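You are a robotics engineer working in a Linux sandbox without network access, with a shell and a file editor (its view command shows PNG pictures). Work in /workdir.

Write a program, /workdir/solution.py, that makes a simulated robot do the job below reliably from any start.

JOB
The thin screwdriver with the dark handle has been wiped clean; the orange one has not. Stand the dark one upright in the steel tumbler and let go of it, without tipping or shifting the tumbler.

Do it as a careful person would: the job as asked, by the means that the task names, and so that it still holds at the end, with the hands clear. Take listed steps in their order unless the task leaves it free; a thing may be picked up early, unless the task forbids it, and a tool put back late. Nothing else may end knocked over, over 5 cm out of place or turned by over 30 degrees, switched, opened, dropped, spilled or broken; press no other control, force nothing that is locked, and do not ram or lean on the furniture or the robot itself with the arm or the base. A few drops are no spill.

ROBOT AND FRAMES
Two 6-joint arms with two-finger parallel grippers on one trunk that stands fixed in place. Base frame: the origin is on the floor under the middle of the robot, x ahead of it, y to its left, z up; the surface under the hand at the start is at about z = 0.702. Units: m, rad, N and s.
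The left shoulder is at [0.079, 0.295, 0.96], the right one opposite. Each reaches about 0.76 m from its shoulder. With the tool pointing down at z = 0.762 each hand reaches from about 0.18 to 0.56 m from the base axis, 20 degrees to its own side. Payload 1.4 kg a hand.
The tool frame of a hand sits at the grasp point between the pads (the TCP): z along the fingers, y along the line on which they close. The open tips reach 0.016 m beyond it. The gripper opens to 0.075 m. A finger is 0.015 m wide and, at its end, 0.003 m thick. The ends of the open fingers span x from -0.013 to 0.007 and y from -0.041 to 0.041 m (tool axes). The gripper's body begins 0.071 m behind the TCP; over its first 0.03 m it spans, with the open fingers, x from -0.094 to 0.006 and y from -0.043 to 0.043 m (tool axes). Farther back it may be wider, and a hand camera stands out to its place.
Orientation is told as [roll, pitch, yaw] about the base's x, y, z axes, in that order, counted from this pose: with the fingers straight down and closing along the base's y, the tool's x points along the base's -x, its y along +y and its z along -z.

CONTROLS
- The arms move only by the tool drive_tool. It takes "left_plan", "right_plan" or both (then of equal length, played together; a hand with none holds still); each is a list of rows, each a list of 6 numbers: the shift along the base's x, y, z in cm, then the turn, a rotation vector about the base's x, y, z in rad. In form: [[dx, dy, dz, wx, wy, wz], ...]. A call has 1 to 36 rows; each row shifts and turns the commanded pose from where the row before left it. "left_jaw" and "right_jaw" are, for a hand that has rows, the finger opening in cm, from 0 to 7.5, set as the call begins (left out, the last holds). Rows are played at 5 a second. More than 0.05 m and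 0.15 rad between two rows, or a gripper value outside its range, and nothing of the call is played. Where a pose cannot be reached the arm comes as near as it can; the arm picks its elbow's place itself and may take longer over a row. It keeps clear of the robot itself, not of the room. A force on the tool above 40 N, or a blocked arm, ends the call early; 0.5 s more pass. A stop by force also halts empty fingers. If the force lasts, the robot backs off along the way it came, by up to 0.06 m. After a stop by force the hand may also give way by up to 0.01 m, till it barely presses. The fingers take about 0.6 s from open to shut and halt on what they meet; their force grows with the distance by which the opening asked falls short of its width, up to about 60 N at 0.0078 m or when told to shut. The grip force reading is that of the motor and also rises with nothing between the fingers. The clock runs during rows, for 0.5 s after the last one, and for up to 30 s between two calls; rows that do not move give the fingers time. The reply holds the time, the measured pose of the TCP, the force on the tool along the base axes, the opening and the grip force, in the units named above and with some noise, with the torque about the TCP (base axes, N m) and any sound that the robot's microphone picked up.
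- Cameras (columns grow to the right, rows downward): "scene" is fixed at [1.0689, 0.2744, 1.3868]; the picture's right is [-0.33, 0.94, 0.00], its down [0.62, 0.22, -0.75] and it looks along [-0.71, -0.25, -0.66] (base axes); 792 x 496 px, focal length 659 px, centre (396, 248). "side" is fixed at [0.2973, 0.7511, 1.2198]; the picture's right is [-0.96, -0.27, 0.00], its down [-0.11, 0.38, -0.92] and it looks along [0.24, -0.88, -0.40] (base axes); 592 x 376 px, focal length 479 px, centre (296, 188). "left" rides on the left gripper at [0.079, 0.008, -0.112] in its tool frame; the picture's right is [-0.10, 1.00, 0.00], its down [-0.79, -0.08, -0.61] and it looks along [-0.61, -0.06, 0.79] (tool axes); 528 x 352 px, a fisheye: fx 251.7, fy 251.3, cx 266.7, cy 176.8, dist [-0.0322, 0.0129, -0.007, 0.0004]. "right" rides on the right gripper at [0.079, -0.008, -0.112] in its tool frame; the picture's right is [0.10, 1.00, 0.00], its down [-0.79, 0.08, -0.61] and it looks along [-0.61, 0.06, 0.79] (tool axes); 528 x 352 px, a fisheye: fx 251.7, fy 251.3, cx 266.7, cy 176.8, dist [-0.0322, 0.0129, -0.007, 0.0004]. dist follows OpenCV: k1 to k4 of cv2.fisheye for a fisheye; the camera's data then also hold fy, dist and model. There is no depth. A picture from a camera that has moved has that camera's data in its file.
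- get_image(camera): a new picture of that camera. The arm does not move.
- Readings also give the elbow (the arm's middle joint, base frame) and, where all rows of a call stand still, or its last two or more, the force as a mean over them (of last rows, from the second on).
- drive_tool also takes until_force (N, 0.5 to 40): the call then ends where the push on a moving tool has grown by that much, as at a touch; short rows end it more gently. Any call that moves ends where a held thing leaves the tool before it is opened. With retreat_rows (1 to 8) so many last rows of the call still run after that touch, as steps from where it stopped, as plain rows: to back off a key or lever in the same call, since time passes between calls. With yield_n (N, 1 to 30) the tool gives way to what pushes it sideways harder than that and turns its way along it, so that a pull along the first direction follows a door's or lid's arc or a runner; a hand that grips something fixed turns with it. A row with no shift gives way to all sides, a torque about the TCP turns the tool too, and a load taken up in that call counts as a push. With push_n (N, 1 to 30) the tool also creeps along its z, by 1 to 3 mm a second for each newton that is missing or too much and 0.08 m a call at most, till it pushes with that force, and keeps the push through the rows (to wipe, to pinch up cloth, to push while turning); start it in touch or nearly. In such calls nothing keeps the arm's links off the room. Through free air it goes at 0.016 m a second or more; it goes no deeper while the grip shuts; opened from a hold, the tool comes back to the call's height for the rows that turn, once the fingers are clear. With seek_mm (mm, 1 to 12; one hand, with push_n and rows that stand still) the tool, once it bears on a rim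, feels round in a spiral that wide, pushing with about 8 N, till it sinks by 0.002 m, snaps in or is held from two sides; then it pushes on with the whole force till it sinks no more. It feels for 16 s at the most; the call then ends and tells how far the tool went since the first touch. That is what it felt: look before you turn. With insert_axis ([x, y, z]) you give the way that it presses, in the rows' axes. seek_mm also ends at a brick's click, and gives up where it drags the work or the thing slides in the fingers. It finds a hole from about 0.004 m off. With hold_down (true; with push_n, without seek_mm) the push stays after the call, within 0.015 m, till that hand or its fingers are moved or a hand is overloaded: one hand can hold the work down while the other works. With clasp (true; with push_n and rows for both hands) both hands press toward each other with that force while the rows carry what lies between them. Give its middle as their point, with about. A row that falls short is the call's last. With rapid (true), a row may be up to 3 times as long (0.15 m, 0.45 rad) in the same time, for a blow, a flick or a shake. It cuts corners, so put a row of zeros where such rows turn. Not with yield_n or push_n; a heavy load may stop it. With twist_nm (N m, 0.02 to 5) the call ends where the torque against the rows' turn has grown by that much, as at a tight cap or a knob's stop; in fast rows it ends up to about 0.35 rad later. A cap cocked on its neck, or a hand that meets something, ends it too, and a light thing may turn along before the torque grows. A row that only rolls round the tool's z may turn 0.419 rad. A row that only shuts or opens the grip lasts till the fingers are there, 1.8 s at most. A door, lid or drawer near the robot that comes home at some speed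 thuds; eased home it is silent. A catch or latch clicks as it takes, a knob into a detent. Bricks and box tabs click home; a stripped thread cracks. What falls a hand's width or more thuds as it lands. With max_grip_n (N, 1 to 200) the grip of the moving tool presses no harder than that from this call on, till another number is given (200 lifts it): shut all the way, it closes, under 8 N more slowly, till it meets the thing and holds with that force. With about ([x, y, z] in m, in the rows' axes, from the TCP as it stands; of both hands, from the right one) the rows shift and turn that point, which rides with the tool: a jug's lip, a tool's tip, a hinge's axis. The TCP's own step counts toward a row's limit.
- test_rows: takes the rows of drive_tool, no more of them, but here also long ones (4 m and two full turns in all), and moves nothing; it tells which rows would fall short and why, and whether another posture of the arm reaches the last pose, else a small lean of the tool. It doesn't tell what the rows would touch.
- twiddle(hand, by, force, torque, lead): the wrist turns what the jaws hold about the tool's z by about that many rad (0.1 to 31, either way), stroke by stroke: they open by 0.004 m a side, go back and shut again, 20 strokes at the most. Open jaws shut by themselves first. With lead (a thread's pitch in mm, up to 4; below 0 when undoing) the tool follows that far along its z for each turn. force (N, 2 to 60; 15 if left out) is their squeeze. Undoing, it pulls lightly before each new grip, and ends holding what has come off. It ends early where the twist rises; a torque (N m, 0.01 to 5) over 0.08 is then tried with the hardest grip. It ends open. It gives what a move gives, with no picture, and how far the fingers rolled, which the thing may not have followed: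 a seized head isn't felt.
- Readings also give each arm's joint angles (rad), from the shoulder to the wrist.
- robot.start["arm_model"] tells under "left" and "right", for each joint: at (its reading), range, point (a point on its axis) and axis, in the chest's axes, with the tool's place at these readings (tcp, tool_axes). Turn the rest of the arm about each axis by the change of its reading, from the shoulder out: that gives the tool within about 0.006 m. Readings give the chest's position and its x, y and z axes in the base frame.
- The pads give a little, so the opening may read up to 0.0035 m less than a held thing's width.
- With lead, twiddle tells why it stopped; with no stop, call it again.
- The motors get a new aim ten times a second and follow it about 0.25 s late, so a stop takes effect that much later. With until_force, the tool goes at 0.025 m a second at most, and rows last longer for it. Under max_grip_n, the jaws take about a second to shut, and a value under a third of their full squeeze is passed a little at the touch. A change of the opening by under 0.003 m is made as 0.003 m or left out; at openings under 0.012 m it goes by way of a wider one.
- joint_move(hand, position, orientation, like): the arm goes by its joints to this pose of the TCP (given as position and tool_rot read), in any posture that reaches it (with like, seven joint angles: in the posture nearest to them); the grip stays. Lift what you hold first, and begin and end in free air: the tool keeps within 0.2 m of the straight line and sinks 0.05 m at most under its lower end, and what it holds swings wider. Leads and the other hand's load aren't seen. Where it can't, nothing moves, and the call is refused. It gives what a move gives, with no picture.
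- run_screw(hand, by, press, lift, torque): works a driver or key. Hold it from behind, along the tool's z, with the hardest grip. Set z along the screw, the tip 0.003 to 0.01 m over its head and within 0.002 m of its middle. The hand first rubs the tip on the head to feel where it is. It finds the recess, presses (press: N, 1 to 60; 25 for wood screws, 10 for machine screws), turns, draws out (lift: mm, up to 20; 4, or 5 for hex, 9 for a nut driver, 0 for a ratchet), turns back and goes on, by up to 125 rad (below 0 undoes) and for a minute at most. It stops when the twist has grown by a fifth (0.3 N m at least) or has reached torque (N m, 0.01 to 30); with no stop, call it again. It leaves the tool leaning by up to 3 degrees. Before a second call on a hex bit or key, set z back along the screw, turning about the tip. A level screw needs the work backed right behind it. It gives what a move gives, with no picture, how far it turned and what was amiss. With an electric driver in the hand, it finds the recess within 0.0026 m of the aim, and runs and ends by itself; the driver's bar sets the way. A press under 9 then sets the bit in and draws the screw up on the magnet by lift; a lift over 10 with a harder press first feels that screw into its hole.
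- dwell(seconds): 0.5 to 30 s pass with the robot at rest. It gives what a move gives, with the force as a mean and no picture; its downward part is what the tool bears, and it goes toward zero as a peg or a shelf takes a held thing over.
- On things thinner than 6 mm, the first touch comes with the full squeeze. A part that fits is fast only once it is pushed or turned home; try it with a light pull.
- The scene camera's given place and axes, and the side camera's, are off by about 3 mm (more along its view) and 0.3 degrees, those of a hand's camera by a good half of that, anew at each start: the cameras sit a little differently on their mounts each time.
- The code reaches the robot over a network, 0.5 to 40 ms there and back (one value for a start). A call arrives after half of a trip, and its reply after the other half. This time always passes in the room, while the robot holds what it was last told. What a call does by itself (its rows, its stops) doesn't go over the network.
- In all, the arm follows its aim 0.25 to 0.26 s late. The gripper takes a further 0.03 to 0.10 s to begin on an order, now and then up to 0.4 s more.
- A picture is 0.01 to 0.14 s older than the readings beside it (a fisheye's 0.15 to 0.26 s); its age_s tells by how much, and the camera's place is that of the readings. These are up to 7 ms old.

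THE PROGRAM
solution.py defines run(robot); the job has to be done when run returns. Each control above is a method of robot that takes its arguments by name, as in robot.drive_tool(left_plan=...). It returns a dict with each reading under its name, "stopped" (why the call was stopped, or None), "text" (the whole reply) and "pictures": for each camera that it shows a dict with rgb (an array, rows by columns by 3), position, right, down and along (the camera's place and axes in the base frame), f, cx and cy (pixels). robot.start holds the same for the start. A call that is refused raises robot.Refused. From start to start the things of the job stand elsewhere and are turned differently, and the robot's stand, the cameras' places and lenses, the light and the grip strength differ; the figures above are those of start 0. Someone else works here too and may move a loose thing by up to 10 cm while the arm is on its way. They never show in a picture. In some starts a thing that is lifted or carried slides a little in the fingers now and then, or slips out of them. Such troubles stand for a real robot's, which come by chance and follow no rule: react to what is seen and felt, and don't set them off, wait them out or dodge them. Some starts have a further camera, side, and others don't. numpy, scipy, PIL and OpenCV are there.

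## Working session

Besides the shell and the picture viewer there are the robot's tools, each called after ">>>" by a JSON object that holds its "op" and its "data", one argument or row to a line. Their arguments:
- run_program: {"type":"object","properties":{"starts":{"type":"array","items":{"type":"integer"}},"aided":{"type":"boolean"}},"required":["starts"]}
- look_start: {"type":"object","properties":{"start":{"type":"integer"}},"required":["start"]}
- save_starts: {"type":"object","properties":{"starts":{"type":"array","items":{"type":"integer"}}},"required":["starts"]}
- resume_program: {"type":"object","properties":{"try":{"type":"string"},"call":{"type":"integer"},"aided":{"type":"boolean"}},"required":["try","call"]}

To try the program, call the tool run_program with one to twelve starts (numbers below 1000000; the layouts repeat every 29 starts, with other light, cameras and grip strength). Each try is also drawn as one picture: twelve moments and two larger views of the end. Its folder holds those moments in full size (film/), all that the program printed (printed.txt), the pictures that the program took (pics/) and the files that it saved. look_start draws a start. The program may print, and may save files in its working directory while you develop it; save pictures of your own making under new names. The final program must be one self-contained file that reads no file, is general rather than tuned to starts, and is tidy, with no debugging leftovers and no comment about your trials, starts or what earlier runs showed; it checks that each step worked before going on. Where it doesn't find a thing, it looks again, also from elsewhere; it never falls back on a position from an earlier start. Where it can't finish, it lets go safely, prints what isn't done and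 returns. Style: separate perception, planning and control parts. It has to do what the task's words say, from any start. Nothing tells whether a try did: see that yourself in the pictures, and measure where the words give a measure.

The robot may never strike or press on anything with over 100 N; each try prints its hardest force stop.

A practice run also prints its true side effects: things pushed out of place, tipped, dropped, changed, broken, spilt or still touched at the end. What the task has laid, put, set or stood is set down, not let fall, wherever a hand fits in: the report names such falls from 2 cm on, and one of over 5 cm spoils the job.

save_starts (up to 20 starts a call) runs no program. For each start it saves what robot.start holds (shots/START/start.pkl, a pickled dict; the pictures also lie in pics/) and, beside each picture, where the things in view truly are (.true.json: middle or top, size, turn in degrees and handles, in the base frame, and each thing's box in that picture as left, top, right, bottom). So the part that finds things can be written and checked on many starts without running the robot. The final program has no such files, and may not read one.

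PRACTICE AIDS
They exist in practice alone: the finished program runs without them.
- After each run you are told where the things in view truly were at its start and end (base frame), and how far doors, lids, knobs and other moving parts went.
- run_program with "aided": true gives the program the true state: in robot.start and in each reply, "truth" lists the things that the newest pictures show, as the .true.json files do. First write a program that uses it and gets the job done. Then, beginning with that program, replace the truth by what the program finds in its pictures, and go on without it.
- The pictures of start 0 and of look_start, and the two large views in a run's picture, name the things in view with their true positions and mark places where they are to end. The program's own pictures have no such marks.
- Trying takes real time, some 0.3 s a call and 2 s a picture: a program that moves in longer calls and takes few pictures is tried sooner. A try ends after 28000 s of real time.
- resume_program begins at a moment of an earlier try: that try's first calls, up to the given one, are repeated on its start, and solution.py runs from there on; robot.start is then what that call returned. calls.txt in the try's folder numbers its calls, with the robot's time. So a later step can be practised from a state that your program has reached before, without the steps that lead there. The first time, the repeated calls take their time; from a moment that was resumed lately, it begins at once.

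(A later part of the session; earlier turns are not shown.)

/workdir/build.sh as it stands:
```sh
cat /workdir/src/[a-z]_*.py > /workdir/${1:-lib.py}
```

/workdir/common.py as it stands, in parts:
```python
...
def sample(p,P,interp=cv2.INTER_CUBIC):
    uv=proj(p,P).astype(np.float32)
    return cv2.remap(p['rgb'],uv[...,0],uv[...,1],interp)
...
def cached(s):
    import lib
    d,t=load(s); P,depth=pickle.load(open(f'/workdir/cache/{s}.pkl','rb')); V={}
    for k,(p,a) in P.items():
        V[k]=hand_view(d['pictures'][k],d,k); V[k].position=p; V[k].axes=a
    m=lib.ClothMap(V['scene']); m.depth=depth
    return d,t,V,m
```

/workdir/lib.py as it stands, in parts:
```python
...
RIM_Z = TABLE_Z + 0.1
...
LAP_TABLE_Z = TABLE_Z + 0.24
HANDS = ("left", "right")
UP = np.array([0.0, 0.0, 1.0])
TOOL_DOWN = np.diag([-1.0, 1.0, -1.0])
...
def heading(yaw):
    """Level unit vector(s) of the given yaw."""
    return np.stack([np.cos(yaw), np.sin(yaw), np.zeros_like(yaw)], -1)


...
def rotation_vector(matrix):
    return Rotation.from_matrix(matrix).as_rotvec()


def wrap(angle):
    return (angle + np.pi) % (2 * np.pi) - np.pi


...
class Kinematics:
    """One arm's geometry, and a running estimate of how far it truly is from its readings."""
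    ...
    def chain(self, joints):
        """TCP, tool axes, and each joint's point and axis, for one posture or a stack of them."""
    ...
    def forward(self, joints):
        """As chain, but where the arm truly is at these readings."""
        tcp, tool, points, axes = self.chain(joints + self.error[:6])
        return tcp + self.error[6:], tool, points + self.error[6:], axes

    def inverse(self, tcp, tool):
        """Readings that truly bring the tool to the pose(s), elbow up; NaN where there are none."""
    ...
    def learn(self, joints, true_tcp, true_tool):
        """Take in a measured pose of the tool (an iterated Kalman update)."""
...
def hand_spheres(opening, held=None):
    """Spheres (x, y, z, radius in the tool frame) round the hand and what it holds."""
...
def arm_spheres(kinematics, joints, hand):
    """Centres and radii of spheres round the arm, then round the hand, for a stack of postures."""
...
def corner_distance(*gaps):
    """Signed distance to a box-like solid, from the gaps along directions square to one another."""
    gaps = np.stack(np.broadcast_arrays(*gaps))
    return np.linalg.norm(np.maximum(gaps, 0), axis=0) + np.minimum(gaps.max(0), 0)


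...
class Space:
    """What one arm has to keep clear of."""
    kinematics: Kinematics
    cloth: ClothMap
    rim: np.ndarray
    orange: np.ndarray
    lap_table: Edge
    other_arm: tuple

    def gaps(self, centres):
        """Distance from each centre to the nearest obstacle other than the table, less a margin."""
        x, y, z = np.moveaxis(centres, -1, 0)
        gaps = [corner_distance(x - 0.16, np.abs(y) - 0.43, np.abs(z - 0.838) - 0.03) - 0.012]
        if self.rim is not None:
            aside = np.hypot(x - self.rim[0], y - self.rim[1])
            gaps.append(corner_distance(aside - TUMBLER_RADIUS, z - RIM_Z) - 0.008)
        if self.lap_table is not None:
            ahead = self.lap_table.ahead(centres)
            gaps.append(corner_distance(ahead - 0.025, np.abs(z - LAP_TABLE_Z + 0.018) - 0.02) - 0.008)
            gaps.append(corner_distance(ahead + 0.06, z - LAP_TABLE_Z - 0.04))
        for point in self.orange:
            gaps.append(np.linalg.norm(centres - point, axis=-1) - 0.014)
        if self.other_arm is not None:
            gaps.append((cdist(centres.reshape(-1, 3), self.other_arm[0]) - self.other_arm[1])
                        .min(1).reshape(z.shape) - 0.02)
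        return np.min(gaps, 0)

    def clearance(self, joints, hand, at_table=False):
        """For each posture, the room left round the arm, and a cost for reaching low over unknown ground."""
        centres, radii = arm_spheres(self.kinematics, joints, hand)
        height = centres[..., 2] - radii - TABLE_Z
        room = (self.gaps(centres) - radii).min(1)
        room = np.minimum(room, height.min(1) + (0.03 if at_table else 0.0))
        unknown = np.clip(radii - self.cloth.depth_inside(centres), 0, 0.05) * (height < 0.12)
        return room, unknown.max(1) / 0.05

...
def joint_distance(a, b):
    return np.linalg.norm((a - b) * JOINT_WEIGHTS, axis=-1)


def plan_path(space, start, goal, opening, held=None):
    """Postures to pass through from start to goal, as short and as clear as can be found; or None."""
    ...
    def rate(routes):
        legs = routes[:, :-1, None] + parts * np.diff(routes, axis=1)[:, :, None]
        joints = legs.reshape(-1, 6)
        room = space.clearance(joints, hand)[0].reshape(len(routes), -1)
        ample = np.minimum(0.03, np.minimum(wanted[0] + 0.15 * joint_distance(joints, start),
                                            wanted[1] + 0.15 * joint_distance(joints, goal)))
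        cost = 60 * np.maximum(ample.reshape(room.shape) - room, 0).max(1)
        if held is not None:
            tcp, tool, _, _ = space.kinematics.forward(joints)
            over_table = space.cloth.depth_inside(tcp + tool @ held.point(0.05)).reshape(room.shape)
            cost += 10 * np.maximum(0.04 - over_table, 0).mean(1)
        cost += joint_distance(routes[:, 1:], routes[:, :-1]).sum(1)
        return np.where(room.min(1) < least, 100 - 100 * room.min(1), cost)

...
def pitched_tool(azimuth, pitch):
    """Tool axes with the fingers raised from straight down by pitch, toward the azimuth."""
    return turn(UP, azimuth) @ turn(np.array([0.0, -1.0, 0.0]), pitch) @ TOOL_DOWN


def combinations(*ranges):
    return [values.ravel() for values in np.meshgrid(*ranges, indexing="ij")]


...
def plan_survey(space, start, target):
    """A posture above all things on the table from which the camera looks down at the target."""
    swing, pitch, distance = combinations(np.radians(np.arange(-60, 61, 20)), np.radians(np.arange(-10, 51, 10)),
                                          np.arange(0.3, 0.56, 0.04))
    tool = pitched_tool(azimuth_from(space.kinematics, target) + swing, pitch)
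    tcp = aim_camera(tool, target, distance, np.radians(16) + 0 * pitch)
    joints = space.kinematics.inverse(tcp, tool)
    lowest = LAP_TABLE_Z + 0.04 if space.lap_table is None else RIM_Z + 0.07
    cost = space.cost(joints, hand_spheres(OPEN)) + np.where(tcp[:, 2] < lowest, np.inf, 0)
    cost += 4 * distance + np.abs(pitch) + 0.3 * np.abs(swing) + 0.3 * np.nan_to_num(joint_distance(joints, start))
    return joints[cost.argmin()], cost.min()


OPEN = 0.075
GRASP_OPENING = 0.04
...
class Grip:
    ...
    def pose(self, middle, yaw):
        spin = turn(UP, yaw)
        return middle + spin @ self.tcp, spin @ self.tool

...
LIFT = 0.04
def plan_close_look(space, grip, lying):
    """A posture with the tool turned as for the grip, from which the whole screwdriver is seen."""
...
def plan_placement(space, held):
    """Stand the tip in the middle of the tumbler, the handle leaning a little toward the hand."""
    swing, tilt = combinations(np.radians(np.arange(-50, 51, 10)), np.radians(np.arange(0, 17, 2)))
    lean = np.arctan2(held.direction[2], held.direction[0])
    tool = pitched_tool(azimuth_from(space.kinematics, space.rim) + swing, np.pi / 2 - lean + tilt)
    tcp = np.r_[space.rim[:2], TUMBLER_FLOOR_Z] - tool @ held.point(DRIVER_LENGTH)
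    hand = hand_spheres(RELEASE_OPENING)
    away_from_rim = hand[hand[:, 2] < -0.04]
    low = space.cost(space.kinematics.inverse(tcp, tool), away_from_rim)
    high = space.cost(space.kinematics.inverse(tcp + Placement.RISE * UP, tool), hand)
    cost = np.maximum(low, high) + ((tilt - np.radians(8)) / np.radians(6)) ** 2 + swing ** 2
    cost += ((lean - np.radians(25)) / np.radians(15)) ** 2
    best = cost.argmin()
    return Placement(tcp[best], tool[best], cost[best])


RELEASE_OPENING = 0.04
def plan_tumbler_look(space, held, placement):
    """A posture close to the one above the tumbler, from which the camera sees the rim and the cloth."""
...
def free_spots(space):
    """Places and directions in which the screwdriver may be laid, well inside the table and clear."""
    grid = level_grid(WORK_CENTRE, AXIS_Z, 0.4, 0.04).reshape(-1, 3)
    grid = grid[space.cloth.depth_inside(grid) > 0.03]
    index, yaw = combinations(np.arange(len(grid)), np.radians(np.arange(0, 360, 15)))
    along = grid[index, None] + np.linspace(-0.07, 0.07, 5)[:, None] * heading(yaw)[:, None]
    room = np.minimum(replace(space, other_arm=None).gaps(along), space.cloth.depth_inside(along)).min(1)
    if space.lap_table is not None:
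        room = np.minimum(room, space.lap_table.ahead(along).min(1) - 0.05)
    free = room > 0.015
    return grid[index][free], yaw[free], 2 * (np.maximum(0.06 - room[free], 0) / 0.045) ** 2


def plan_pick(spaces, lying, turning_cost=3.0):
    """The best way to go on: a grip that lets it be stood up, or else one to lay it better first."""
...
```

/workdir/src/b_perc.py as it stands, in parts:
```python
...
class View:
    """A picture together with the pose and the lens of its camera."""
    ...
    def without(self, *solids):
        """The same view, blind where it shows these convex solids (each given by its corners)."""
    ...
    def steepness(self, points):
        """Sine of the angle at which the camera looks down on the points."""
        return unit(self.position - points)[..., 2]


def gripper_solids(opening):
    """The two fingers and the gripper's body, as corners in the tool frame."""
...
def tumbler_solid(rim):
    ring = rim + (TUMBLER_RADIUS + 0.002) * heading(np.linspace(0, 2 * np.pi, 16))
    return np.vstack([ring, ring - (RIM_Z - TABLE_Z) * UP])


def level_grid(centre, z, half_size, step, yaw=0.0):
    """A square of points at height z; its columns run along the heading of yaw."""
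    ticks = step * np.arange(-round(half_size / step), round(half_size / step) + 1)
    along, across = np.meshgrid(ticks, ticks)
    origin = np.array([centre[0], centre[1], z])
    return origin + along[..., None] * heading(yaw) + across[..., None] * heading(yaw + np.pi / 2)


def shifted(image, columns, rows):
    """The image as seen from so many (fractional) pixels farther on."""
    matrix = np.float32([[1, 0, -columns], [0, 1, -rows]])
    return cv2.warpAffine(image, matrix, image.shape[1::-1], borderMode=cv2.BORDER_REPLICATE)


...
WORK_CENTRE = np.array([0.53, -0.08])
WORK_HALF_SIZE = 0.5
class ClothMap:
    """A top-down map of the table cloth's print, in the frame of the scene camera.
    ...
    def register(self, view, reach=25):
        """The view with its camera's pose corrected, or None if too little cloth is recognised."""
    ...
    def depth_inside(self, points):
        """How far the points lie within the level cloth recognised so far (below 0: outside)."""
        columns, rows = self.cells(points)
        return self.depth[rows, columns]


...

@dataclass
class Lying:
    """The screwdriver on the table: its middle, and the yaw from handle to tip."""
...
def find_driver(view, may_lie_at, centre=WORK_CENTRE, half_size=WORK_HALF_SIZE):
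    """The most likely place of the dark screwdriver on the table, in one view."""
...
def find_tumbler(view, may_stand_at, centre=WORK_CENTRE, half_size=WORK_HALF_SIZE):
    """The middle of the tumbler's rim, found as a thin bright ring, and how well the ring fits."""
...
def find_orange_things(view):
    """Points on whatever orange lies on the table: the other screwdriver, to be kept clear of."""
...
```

```bash
cd /workdir; python3 - <<'E'
s=open('src/b_perc.py').read()
a=s.index("@dataclass\nclass Edge")
s=s[:a]+'''class LapTable:
    """The front edge of the raised lap table, voted for by every view of its bright top."""

    STEP = 0.004
    NORMALS = heading(np.radians(np.arange(90, 270, 1.0)))
    OFFSETS = np.arange(-0.5, 0.1, STEP)

    def __init__(self):
        self.votes = np.zeros((len(self.NORMALS), len(self.OFFSETS) - 1), np.float32)
        self.normal, self.offset = None, None

    def add(self, view, weight=1.0):
        points = level_grid(WORK_CENTRE + [0.2, -0.1], LAP_TABLE_Z, 0.6, self.STEP)
        colours, seen = view.sample(points)
        seen &= view.steepness(points) > 0.12
        red, green, _ = np.moveaxis(colours, -1, 0)
        top = (seen & (red > 165) & (green > 175) & (green > 0.93 * red)).astype(np.uint8)
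        top = cv2.morphologyEx(top, cv2.MORPH_CLOSE, np.ones((3, 3)))
        top = cv2.morphologyEx(top, cv2.MORPH_OPEN, np.ones((5, 5))).astype(np.float32)
        dark = (seen & (cv2.blur(red, (5, 5)) < 115)).astype(np.float32)
        border = (top > cv2.erode(top, np.ones((3, 3)))) & (cv2.erode(seen.astype(np.uint8), np.ones((5, 5))) > 0)
        for votes, normal in zip(self.votes, self.NORMALS):
            x, y, _ = normal / self.STEP
            facing = (border & (shifted(top, -0.012 * x, -0.012 * y) > 0.5)
                      & (shifted(top, 0.012 * x, 0.012 * y) < 0.5) & (shifted(dark, 0.07 * x, 0.07 * y) > 0.5))
            offsets = (points[facing][:, :2] - WORK_CENTRE) @ normal[:2]
            votes += weight * self.STEP / np.abs(normal).sum() * np.histogram(offsets, self.OFFSETS)[0]
        _, length, _, (column, row) = cv2.minMaxLoc(3 * cv2.blur(cv2.blur(self.votes, (3, 1)), (1, 3)))
        if length > 0.2:
            self.normal, self.offset = self.NORMALS[row], self.OFFSETS[column] + self.STEP / 2

    @property
    def found(self):
        return self.normal is not None

    def ahead(self, points):
        """How far the points lie in front of the edge, on the robot's side."""
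        if not self.found:
            return np.full(points.shape[:-1], 1.0)
        return (points[..., :2] - WORK_CENTRE) @ self.normal[:2] - self.offset


class World:
    """What is known of the table and the things on it."""

    DRIVER_THRESHOLD = 0.5
    TUMBLER_THRESHOLD = 0.4

    def __init__(self, scene_view):
        self.cloth = ClothMap(scene_view)
        self.lap_table = LapTable()
        self.lap_table.add(scene_view, weight=2.0)
        self.rim = None
        self.orange = np.zeros((0, 3))

    def extend_maps(self, view):
        self.cloth.add(view)
        self.lap_table.add(view)

    def on_table(self, points, leeway):
        return (self.cloth.depth_inside(points) > -leeway) & (self.lap_table.ahead(points) > -0.05)

    def hide_tumbler(self, view):
        return view if self.rim is None else view.without(tumbler_solid(self.rim))

    def spot_tumbler(self, views, centre=WORK_CENTRE, half_size=WORK_HALF_SIZE):
        """Update the tumbler's place from the view that shows it best; False if none does."""
        fits = [find_tumbler(view, lambda points: self.on_table(points, 0.15), centre, half_size) for view in views]
        rim, score = max(fits, key=lambda fit: fit[1])
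        if score > self.TUMBLER_THRESHOLD:
            self.rim = rim
        return score > self.TUMBLER_THRESHOLD

    def spot_driver(self, view, centre=WORK_CENTRE, half_size=WORK_HALF_SIZE):
        """The dark screwdriver as it lies in this view, or None."""
        lying = find_driver(self.hide_tumbler(view), lambda points: self.on_table(points, 0.1), centre, half_size)
        return lying if lying.score > self.DRIVER_THRESHOLD else None

    def spot_orange(self, views):
        """Update the orange screwdriver's place, keeping the old one where no view shows it."""
        points = np.vstack([find_orange_things(self.hide_tumbler(view)) for view in views])
        points = points[self.on_table(points, 0.15)]
        if len(points):
            self.orange = points


'''
open('src/b_perc.py','w').write(s)
s=open('src/c_plan.py').read()
s=s.replace('''    cloth: ClothMap
    rim: np.ndarray
    orange: np.ndarray
    lap_table: Edge
''','''    world: World
''')
s=s.replace("self.rim","self.world.rim").replace("space.rim","space.world.rim").replace("self.cloth","self.world.cloth").replace("space.cloth","space.world.cloth").replace("self.orange","self.world.orange")
s=s.replace('''        if self.lap_table is not None:
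            ahead = self.lap_table.ahead(centres)
            gaps.append(corner_distance(ahead - 0.025, np.abs(z - LAP_TABLE_Z + 0.018) - 0.02) - 0.008)
            gaps.append(corner_distance(ahead + 0.06, z - LAP_TABLE_Z - 0.04))
''','''        ahead = self.world.lap_table.ahead(centres)
        gaps.append(corner_distance(ahead - 0.025, np.abs(z - LAP_TABLE_Z + 0.018) - 0.02) - 0.008)
        gaps.append(corner_distance(ahead + 0.06, z - LAP_TABLE_Z - 0.04))
''')
s=s.replace("lowest = LAP_TABLE_Z + 0.04 if space.lap_table is None else RIM_Z + 0.07","lowest = RIM_Z + 0.07 if space.world.lap_table.found else LAP_TABLE_Z + 0.04")
s=s.replace('''    if space.lap_table is not None:
        room = np.minimum(room, space.lap_table.ahead(along).min(1) - 0.05)
''','''    room = np.minimum(room, space.world.lap_table.ahead(along).min(1) - 0.05)
''')
s+='''def plan_park(space, start):
    """A posture out to the arm's own side, high above the table."""
    side = np.sign(space.kinematics.points[0, 1])
    azimuth, radius, z = combinations(side * np.radians([20, 35, 50]), [0.2, 0.25], [1.03, 1.08])
    tcp = space.kinematics.points[0] * [1, 1, 0] + radius[:, None] * heading(azimuth) + z[:, None] * UP
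    joints = space.kinematics.inverse(tcp, pitched_tool(azimuth, np.radians(15)))
    cost = space.cost(joints, hand_spheres(OPEN)) + np.abs(side * azimuth - np.radians(35))
    return joints[(cost + 0.1 * np.nan_to_num(joint_distance(joints, start))).argmin()]


'''
open('src/c_plan.py','w').write(s)
E
cat > src/d_ctrl.py <<'E'
# ----------------------------------------------------------------------------
# Control
# ----------------------------------------------------------------------------

class Setback(Exception):
    """A step did not work; the job takes stock and tries again."""


class Arm:
    """Drives one arm and its gripper. The two arms share the robot's newest readings."""

    ROW_TIME = 0.2

    def __init__(self, robot, hand, readings):
        self.robot, self.hand, self.readings = robot, hand, readings
        self.kinematics = Kinematics(robot.start, hand)

    @property
    def joints(self):
        return np.array(self.readings[f"{self.hand}_joint angles"])[Kinematics.JOINTS]

    @property
    def opening(self):
        return self.readings[f"{self.hand}_grip_width"]

    def read_pose(self):
        tool = Rotation.from_euler("xyz", self.readings[f"{self.hand}_tool_rot"]).as_matrix() @ TOOL_DOWN
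        return np.array(self.readings[f"{self.hand}_position"]), tool

    def true_pose(self):
        return self.kinematics.forward(self.joints)[:2]

    def play(self, rows, **options):
        for first in range(0, len(rows), 36):
            plan = {f"{self.hand}_plan": np.asarray(rows[first:first + 36], float).tolist()}
            try:
                reply = self.robot.drive_tool(**plan, **options)
            except self.robot.Refused as refusal:
                raise Setback(f"the {self.hand} arm's move was refused: {refusal}") from refusal
            self.readings.update(reply)
            if reply["stopped"]:
                raise Setback(f"the {self.hand} arm was stopped: {reply['stopped']}")

    def follow(self, postures, speed):
        """Move through a fine sequence of postures, starting and ending gently."""
        tcps, tools, _, _ = self.kinematics.chain(postures)
        shifts = np.linalg.norm(np.diff(tcps, axis=0), axis=1)
        turns = np.linalg.norm(rotation_vector(tools[1:] @ tools[:-1].transpose(0, 2, 1)), axis=1)
        progress = np.r_[0, np.cumsum(np.maximum(shifts, 0.22 * turns) + 1e-9)]
        count = int(np.ceil(progress[-1] / (speed * self.ROW_TIME))) + 1
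        steps = np.r_[0.5, np.ones(count - 1), 0.5]
        stations = progress[-1] * np.r_[0, np.cumsum(steps)] / steps.sum()
        joints = np.stack([np.interp(stations, progress, angles) for angles in postures.T], -1)
        tcps, tools, _, _ = self.kinematics.chain(joints)
        rows = np.c_[100 * np.diff(tcps, axis=0), rotation_vector(tools[1:] @ tools[:-1].transpose(0, 2, 1))]
        self.play(np.vstack([rows, np.zeros(6)]))

    def settle(self, joints, tolerance):
        """Work off the sag of the soft joints, till the readings are those of this posture."""
        goal_tcp, goal_tool, _, _ = self.kinematics.chain(joints)
        for _ in range(4):
            tcp, tool = self.read_pose()
            shift, spin = goal_tcp - tcp, rotation_vector(goal_tool @ tool.T)
            if np.linalg.norm(shift) > 0.04 or np.linalg.norm(spin) > 0.14:
                raise Setback(f"the {self.hand} arm did not get where it was sent")
            if max(np.linalg.norm(shift), 0.12 * np.linalg.norm(spin)) < tolerance:
                return
            self.play([0.85 * np.r_[100 * shift, spin], np.zeros(6)])

    def travel(self, route, speed=0.14, tolerance=0.004):
        """Go along straight legs in joint space."""
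        parts = np.linspace(0, 1, 20)[:, None]
        self.follow(np.vstack([a + parts * (b - a) for a, b in zip(route, route[1:])]), speed)
        self.settle(route[-1], tolerance)

    def line_to(self, tcp, tool):
        """The postures along a straight line to a true pose; NaN where it leaves the arm's reach."""
        from_tcp, from_tool = self.true_pose()
        parts = np.linspace(0, 1, 16)[:, None]
        tools = Rotation.from_rotvec(parts * rotation_vector(tool @ from_tool.T)).as_matrix() @ from_tool
        postures = self.kinematics.inverse(from_tcp + parts * (tcp - from_tcp), tools)
        postures[0] = self.joints
        return postures

    def slide(self, tcp, tool, speed=0.06, tolerance=0.002):
        """Go along a straight line to a true pose."""
        postures = self.line_to(tcp, tool)
        if not np.isfinite(postures[-1]).all():
            raise Setback(f"the {self.hand} arm cannot reach its goal")
        self.follow(postures[np.isfinite(postures).all(1)], speed)
        if tolerance is not None:
            self.settle(postures[-1], tolerance)

    def set_jaws(self, opening, rows=3):
        self.play(np.zeros((rows, 6)), **{f"{self.hand}_jaw": 100 * opening})

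    def grips_handle(self):
        return 0.007 < self.opening < 0.021

    def view(self, picture=None):
        """The hand camera's picture, posed by the present estimate and blind to the gripper."""
        picture = picture or self.robot.get_image(camera=self.hand)["pictures"][self.hand]
        view = View(picture)
        (read_tcp, read_tool), (tcp, tool) = self.read_pose(), self.true_pose()
        correction = tool @ read_tool.T
        view.position, view.axes = tcp + correction @ (view.position - read_tcp), correction @ view.axes
        return view.without(*[tcp + solid @ tool.T for solid in gripper_solids(self.opening)])

    def look(self, cloth, picture=None):
        """A picture whose pose is corrected on the cloth, which corrects the arm's too; or None."""
        view = self.view(picture)
        registered = cloth.register(view)
        if registered is not None:
            tcp, tool = self.true_pose()
            correction = registered.axes @ view.axes.T
            self.kinematics.learn(self.joints, registered.position + correction @ (tcp - view.position),
                                  correction @ tool)
        return registered


E
cat > src/e_job.py <<'E'
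class Job:
    """The order of the steps, and the checks between them."""

    def __init__(self, robot):
        self.robot = robot
        readings = dict(robot.start)
        self.arms = {hand: Arm(robot, hand, readings) for hand in HANDS}
        pictures = robot.start["pictures"]
        self.fixed = {"scene": View(pictures["scene"])}
        self.world = World(self.fixed["scene"])
        views = [arm.look(self.world.cloth, pictures[hand]) for hand, arm in self.arms.items()]
        views = [view for view in views if view is not None]
        for view in views:
            self.world.extend_maps(view)
        side = self.world.cloth.register(View(pictures["side"])) if "side" in pictures else None
        if side is not None:
            self.fixed["side"] = side
            self.world.extend_maps(side)
        self.first_views = list(self.fixed.values()) + views
        self.parked = set()

    def space(self, hand, with_other_arm=True):
        other = self.arms[HANDS[1 - HANDS.index(hand)]]
        centres, radii = arm_spheres(other.kinematics, other.joints[None], hand_spheres(OPEN))
        return Space(self.arms[hand].kinematics, self.world, (centres[0], radii) if with_other_arm else None)

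    def go(self, arm, goal, held=None, **options):
        route = None
        if goal is not None and np.isfinite(goal).all():
            route = plan_path(self.space(arm.hand), arm.joints, goal, arm.opening, held)
        if route is None:
            raise Setback(f"no clear way for the {arm.hand} arm")
        self.parked.discard(arm.hand)
        arm.travel(route, **options)

    def park(self, hand):
        if hand not in self.parked:
            arm = self.arms[hand]
            self.go(arm, plan_park(self.space(hand), arm.joints), tolerance=0.02)
            self.parked.add(hand)

    def take_arm(self, hand):
        self.park(HANDS[1 - HANDS.index(hand)])
        return self.arms[hand]

    def fixed_views(self):
        views = []
        for name, view in self.fixed.items():
            views.append(copy.copy(view))
            views[-1].rgb = View(self.robot.get_image(camera=name)["pictures"][name]).rgb
        return views

    def do(self):
        world = self.world
        world.spot_tumbler(self.first_views[:len(self.fixed)])
        world.spot_orange(self.first_views)
        found = [world.spot_driver(v) for v in self.first_views]
        found = [f for f in found if f]
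        lying = max(found, key=lambda f: f.score)
        for attempt in range(4):
            pick = plan_pick({hand: self.space(hand, False) for hand in HANDS}, lying)
            note("pick", pick.hand, pick.cost, np.degrees(np.arcsin(pick.grip.tool[0, 2])), pick.spot, lying)
            arm = self.take_arm(pick.hand)
            arm.set_jaws(OPEN, 1)
            self.go(arm, plan_close_look(self.space(arm.hand), pick.grip, lying))
            view = arm.look(world.cloth)
            seen = world.spot_driver(view, lying.middle, 0.22)
            note("close", seen)
            if seen is None:
                world.spot_tumbler(self.fixed_views())
                lying = world.spot_driver(self.fixed_views()[0])
                continue
            moved = np.linalg.norm(seen.middle - lying.middle) > 0.015
            lying = seen
            if moved:
                continue
            tcp, tool = pick.grip.pose(lying.middle, lying.yaw)
            arm.set_jaws(GRASP_OPENING, 1)
            self.go(arm, arm.kinematics.inverse(tcp + 0.03 * UP, tool), speed=0.08, tolerance=0.0015)
            view = arm.look(world.cloth)
            seen = world.spot_driver(view, lying.middle, 0.13)
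            note("last", seen)
            if seen is not None:
                lying = seen
            tcp, tool = pick.grip.pose(lying.middle, lying.yaw)
            arm.slide(tcp + 0.004 * UP, tool, 0.04, 0.0012)
            arm.slide(tcp, tool, 0.02, None)
            arm.look(world.cloth)
            note("at grasp", (arm.true_pose()[0] - tcp) * 1000)
            arm.set_jaws(0, 5)
            note("width", arm.opening)
            arm.look(world.cloth)
            arm.slide(tcp + LIFT * UP, tool)
            arm.look(world.cloth)
            held = pick.grip.held()
            if pick.spot is not None:
                tcp, tool = pick.grip.pose(pick.spot.middle, pick.spot.yaw)
                self.go(arm, arm.kinematics.inverse(tcp + LIFT * UP, tool), held, speed=0.1)
                arm.look(world.cloth)
                arm.slide(tcp + 0.005 * UP, tool, 0.04, 0.0015)
                arm.slide(tcp + 0.001 * UP, tool, 0.02, None)
                arm.set_jaws(GRASP_OPENING)
                arm.slide(tcp + LIFT * UP, tool)
                lying = pick.spot
                continue
            placement = plan_placement(self.space(arm.hand), held)
            self.go(arm, plan_tumbler_look(self.space(arm.hand), held, placement), held, speed=0.1)
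            view = arm.look(world.cloth)
            old = world.rim
            note("tumbler look", view is not None and find_tumbler(view, lambda p: p[..., 0] > 0, world.rim, 0.18), old)
            if view is not None:
                world.spot_tumbler([view], world.rim, 0.18)
            placement = plan_placement(self.space(arm.hand), held)
            self.go(arm, arm.kinematics.inverse(placement.tcp + placement.RISE * UP, placement.tool), held,
                    speed=0.08, tolerance=0.002)
            self.fixed_views()
            arm.view()
            arm.slide(placement.tcp + 0.04 * UP, placement.tool, 0.06)
            arm.view()
            arm.slide(placement.tcp + 0.003 * UP, placement.tool, 0.03)
            self.fixed_views()
            arm.view()
            arm.set_jaws(RELEASE_OPENING, 5)
            arm.view()
            arm.slide(placement.tcp + 0.08 * UP, placement.tool, 0.06, None)
            self.go(arm, plan_tumbler_look(self.space(arm.hand), None, placement))
            arm.look(world.cloth)
            self.fixed_views()
            return


def note(*what):
    print(*what)


def run(robot):
    Job(robot).do()
E
cat > devwrap.py <<'E'


import pickle as _pickle, traceback as _tb
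_run = run
def run(robot):
    np.set_printoptions(precision=3, suppress=True, linewidth=200)
    log = [("start", {}, robot.start)]
    class Proxy:
        start = robot.start
        Refused = robot.Refused
        def __getattr__(self, name):
            def call(**kw):
                r = getattr(robot, name)(**kw)
                log.append((name, kw, r))
                if name == "drive_tool" and (r["stopped"] or "short" in r["text"] or "sound" in r["text"]):
                    print("  #%d" % (len(log) - 1), [l for l in r["text"].split("\n") if not l.startswith(("left_", "right_", "chest"))])
                return r
            return call
    global note
    def note(*a):
        print("#%d" % (len(log) - 1), *a)
    _look = Arm.look
    def look(self, cloth, picture=None):
        before = self.true_pose()
        v = _look(self, cloth, picture)
        after = self.true_pose()
        note("   look", self.hand, "FAILED" if v is None else (np.round((after[0] - before[0]) * 1000, 1), np.round(np.degrees(rotation_vector(after[1] @ before[1].T)), 1)))
        est.append((len(log) - 1, self.hand, self.kinematics.error.copy(), None if v is None else (v.position, v.axes)))
        return v
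    est = []
    Arm.look = look
    try:
        _run(Proxy())
    except Exception:
        print(_tb.format_exc())
    finally:
        Arm.look = _look
        _pickle.dump((log, est), open("log.pkl", "wb"))
E
echo 'cd /workdir; sh build.sh; cat lib.py devwrap.py > solution.py' > dev.sh; sh dev.sh
cat > t_plan.py <<'E'
from lib import *
from common import *
import sys,time
np.set_printoptions(precision=2,suppress=True,linewidth=200)
for s in map(int,sys.argv[1:]):
    d,t,V,m=cached(s); w=World(V['scene']); w.cloth=m
    for k in V:
        if k!='scene': w.lap_table.add(V[k])
    w.spot_tumbler([V['scene']]); w.spot_orange(V.values()); x=t['thin screwdriver']; ly=Lying(np.array(x['centre']),np.radians(x['yaw']))
    sp={h:Space(Kinematics(d,h),w,None) for h in HANDS}; t0=time.process_time()
    p=plan_pick(sp,ly); o='%d lap %.0f %.3f or %d'%(s,np.degrees(np.arctan2(*w.lap_table.normal[1::-1])),w.lap_table.ahead(np.zeros(3)),len(w.orange)/7)
    if p is None: print(o,'NONE'); continue
    o+=' %s cost %.1f lean %.0f side %d roll %.0f'%(p.hand,p.cost,np.degrees(np.arcsin(p.grip.tool[0,2])),p.grip.tool[0,0]>0,np.degrees(np.arcsin(p.grip.tool[2,1])))
    if p.spot: 
        o+=' -> %s %.0f'%(p.spot.middle[:2]-ly.middle[:2],np.degrees(wrap(p.spot.yaw-ly.yaw))); p=plan_pick(sp,p.spot); o+=' then %s %.1f lean %.0f %s'%(p.hand,p.cost,np.degrees(np.arcsin(p.grip.tool[0,2])),p.spot)
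    pl=plan_placement(sp[p.hand],p.grip.held())
    print(o,'place %.1f'%pl.cost,sp[p.hand].kinematics.inverse(pl.tcp,pl.tool),'%.0fs'%(time.process_time()-t0),flush=True)
E
export OMP_NUM_THREADS=1 OPENBLAS_NUM_THREADS=1; (python3 t_plan.py $(seq 0 14) > o1.txt 2>&1 &  python3 t_plan.py $(seq 15 29) > o2.txt 2>&1; wait); cat o1.txt o2.txt
```

```text
0 lap 135 0.629 or 2 left cost 0.5 lean 25 side 1 roll 0 place 0.0 [ 0.37  1.17  1.14 -0.44  1.57 -0.  ] 0s
1 lap 136 0.635 or 3 right cost 4.3 lean -40 side 1 roll -0 -> [-0.12 -0.02] 70 then right 0.0 lean 25 None place 0.0 [ 0.46  0.94  1.63 -0.7   1.57 -0.  ] 1s
2 lap 135 0.629 or 4 right cost 0.0 lean 25 side 1 roll 0 place 0.0 [ 0.45  0.86  1.81 -0.8   1.57 -0.  ] 0s
3 lap 135 0.681 or 3 right cost 0.8 lean 25 side 1 roll 0 place 0.0 [ 0.44  0.95  1.62 -0.7   1.57  0.  ] 0s
4 lap 135 0.609 or 3 right cost 4.1 lean 40 side 0 roll 0 -> [-0.15  0.04] -13 then right 0.1 lean 20 None place 0.1 [ 0.49  1.28  1.   -0.5   1.57  0.  ] 1s
5 lap 135 0.581 or 4 right cost 3.3 lean 0 side 1 roll 0 -> [-0.05  0.02] 32 then right 0.0 lean 25 None place 0.0 [ 0.41  0.67  2.23 -1.04  1.57 -0.  ] 1s
6 lap 135 0.581 or 4 right cost 3.5 lean -10 side 0 roll 0 -> [-0.14  0.01] -5 then right 0.0 lean 25 None place 0.0 [ 0.63  1.04  1.42 -0.59  1.57  0.  ] 1s
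7 lap 136 0.687 or 4 right cost 3.2 lean 0 side 0 roll 0 -> [-0.04  0.01] 24 then right 0.0 lean 25 None place 0.0 [ 0.44  0.96  1.6  -0.69  1.57 -0.  ] 1s
8 lap 135 0.573 or 3 left cost 0.2 lean 20 side 1 roll 0 place 0.1 [ 0.24  1.28  1.01 -0.51  1.57 -0.  ] 0s
9 lap 135 0.633 or 4 right cost 3.4 lean -20 side 0 roll 0 -> [-0.04  0.06] -23 then right 0.0 lean 25 None place 0.0 [ 0.47  0.8   1.94 -0.87  1.57  0.  ] 2s
10 lap 135 0.689 or 2 right cost 4.3 lean 30 side 0 roll 0 -> [-0.03 -0.11] -20 then right 0.0 lean 25 None place 0.0 [ 0.49  1.21  1.06 -0.4   1.57  0.  ] 1s
11 lap 135 0.585 or 4 right cost 0.2 lean 20 side 1 roll 0 place 0.1 [ 0.49  1.2   1.17 -0.59  1.57  0.  ] 0s
12 lap 135 0.629 or 4 right cost 3.2 lean 0 side 0 roll 0 -> [-0.02  0.05] -12 then left 0.0 lean 25 None place 0.0 [ 0.64  0.96  1.59 -0.68  1.57 -0.  ] 2s
13 lap 135 0.681 or 4 right cost 1.4 lean 10 side 1 roll 0 place 1.1 [ 0.35  1.2   1.4  -0.99  1.57  0.  ] 0s
14 lap 135 0.581 or 4 left cost 3.5 lean -20 side 1 roll -0 -> [-0.06 -0.03] 55 then left 0.0 lean 25 None place 0.0 [ 0.37  1.11  1.26 -0.51  1.57 -0.  ] 1s
15 lap 135 0.637 or 4 right cost 2.4 lean 10 side 1 roll -10 place 1.2 [ 0.32  0.93  2.04 -1.32  1.32 -0.02] 0s
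16 lap 135 0.625 or 6 left cost 2.5 lean 25 side 1 roll 10 place 0.0 [ 0.31  1.15  1.19 -0.47  1.57 -0.  ] 0s
17 lap 135 0.625 or 3 right cost 1.3 lean 25 side 1 roll -10 place 0.0 [ 0.34  0.66  2.26 -1.05  1.57 -0.  ] 0s
18 lap 135 0.633 or 4 right cost 1.6 lean 15 side 1 roll 10 place 0.7 [ 0.53  0.77  2.29 -1.3   2.09  0.09] 0s
19 lap 136 0.679 or 3 left cost 0.9 lean 25 side 1 roll -10 place 0.0 [ 0.45  1.26  0.94 -0.34  1.57 -0.  ] 0s
20 lap 135 0.629 or 3 right cost 3.3 lean -10 side 0 roll 0 -> [-0.02  0.04] -33 then right 0.0 lean 25 None place 0.0 [ 0.53  1.    1.5  -0.63  1.57  0.  ] 1s
21 lap 135 0.581 or 2 right cost 2.5 lean 10 side 1 roll 10 place 1.1 [ 0.52  1.42  0.89 -0.71  1.57 -0.  ] 0s
22 lap 136 0.631 or 3 right cost 0.5 lean 20 side 1 roll 0 place 0.1 [ 0.24  0.76  2.21 -1.19  1.57 -0.  ] 0s
23 lap 136 0.639 or 3 right cost 5.4 lean 30 side 0 roll -10 -> [-0.14  0.1 ] -19 then left 0.0 lean 25 None place 0.0 [ 0.31  1.14  1.2  -0.47  1.57 -0.  ] 1s
24 lap 135 0.677 or 4 right cost 0.0 lean 25 side 1 roll 0 place 0.0 [ 0.21  0.84  1.85 -0.82  1.57  0.  ] 0s
25 lap 136 0.595 or 3 left cost 0.3 lean 20 side 1 roll 0 place 0.1 [ 0.43  1.12  1.35 -0.69  1.57 -0.  ] 0s
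26 lap 135 0.629 or 3 right cost 1.9 lean 20 side 1 roll 0 place 0.2 [ 0.57  1.36  0.87 -0.49  1.57 -0.  ] 0s
27 lap 135 0.581 or 3 right cost 0.5 lean 25 side 1 roll 0 place 0.0 [ 0.59  0.84  1.86 -0.83  1.57  0.  ] 0s
28 lap 135 0.585 or 2 right cost 3.4 lean 0 side 0 roll 0 -> [0.01 0.07] 10 then right 0.1 lean 30 None place 0.1 [ 0.24  0.37  2.76 -1.18  1.57 -0.  ] 1s
29 lap 135 0.637 or 2 left cost 0.5 lean 25 side 1 roll 0 place 0.0 [ 0.37  1.18  1.12 -0.43  1.57 -0.  ] 0s
```

```bash
cd /workdir && cat build.sh dev.sh devwrap.py && wc -l src/*.py && cat src/a_head.py
```

```text
cat /workdir/src/[a-z]_*.py > /workdir/${1:-lib.py}
cd /workdir; sh build.sh; cat lib.py devwrap.py > solution.py


import pickle as _pickle, traceback as _tb
_run = run
def run(robot):
    np.set_printoptions(precision=3, suppress=True, linewidth=200)
    log = [("start", {}, robot.start)]
    class Proxy:
        start = robot.start
        Refused = robot.Refused
        def __getattr__(self, name):
            def call(**kw):
                r = getattr(robot, name)(**kw)
                log.append((name, kw, r))
                if name == "drive_tool" and (r["stopped"] or "short" in r["text"] or "sound" in r["text"]):
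                    print("  #%d" % (len(log) - 1), [l for l in r["text"].split("\n") if not l.startswith(("left_", "right_", "chest"))])
                return r
            return call
    global note
    def note(*a):
        print("#%d" % (len(log) - 1), *a)
    _look = Arm.look
    def look(self, cloth, picture=None):
        before = self.true_pose()
        v = _look(self, cloth, picture)
        after = self.true_pose()
        note("   look", self.hand, "FAILED" if v is None else (np.round((after[0] - before[0]) * 1000, 1), np.round(np.degrees(rotation_vector(after[1] @ before[1].T)), 1)))
        est.append((len(log) - 1, self.hand, self.kinematics.error.copy(), None if v is None else (v.position, v.axes)))
        return v
    est = []
    Arm.look = look
    try:
        _run(Proxy())
    except Exception:
        print(_tb.format_exc())
    finally:
        Arm.look = _look
        _pickle.dump((log, est), open("log.pkl", "wb"))
   53 src/a_head.py
  444 src/b_perc.py
  420 src/c_plan.py
  120 src/d_ctrl.py
  137 src/e_job.py
 1174 total
"""Stand the thin dark screwdriver in the steel tumbler, tip down."""

import copy
import itertools
from dataclasses import dataclass, replace

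import cv2
import numpy as np
from scipy.optimize import least_squares
from scipy.spatial.distance import cdist
from scipy.spatial.transform import Rotation

# Sizes of the things, in m.
TABLE_Z = 0.702
DRIVER_LENGTH = 0.14
HANDLE_LENGTH = 0.072
HANDLE_RADIUS = 0.0075
AXIS_Z = TABLE_Z + 0.007
TUMBLER_RADIUS = 0.04
RIM_RADIUS = 0.0385
RIM_Z = TABLE_Z + 0.1
TUMBLER_FLOOR_Z = TABLE_Z + 0.005
LAP_TABLE_Z = TABLE_Z + 0.24

HANDS = ("left", "right")
UP = np.array([0.0, 0.0, 1.0])
TOOL_DOWN = np.diag([-1.0, 1.0, -1.0])


def unit(v):
    return v / np.linalg.norm(v, axis=-1, keepdims=True)


def heading(yaw):
    """Level unit vector(s) of the given yaw."""
    return np.stack([np.cos(yaw), np.sin(yaw), np.zeros_like(yaw)], -1)


def turn(axis, angle):
    """Rotation matrix (or a stack of them) about a unit axis."""
    cross = np.cross(np.eye(3), axis)
    angle = np.asarray(angle)[..., None, None]
    return np.eye(3) + np.sin(angle) * cross + (1 - np.cos(angle)) * (cross @ cross)


def rotation_vector(matrix):
    return Rotation.from_matrix(matrix).as_rotvec()


def wrap(angle):
    return (angle + np.pi) % (2 * np.pi) - np.pi
```

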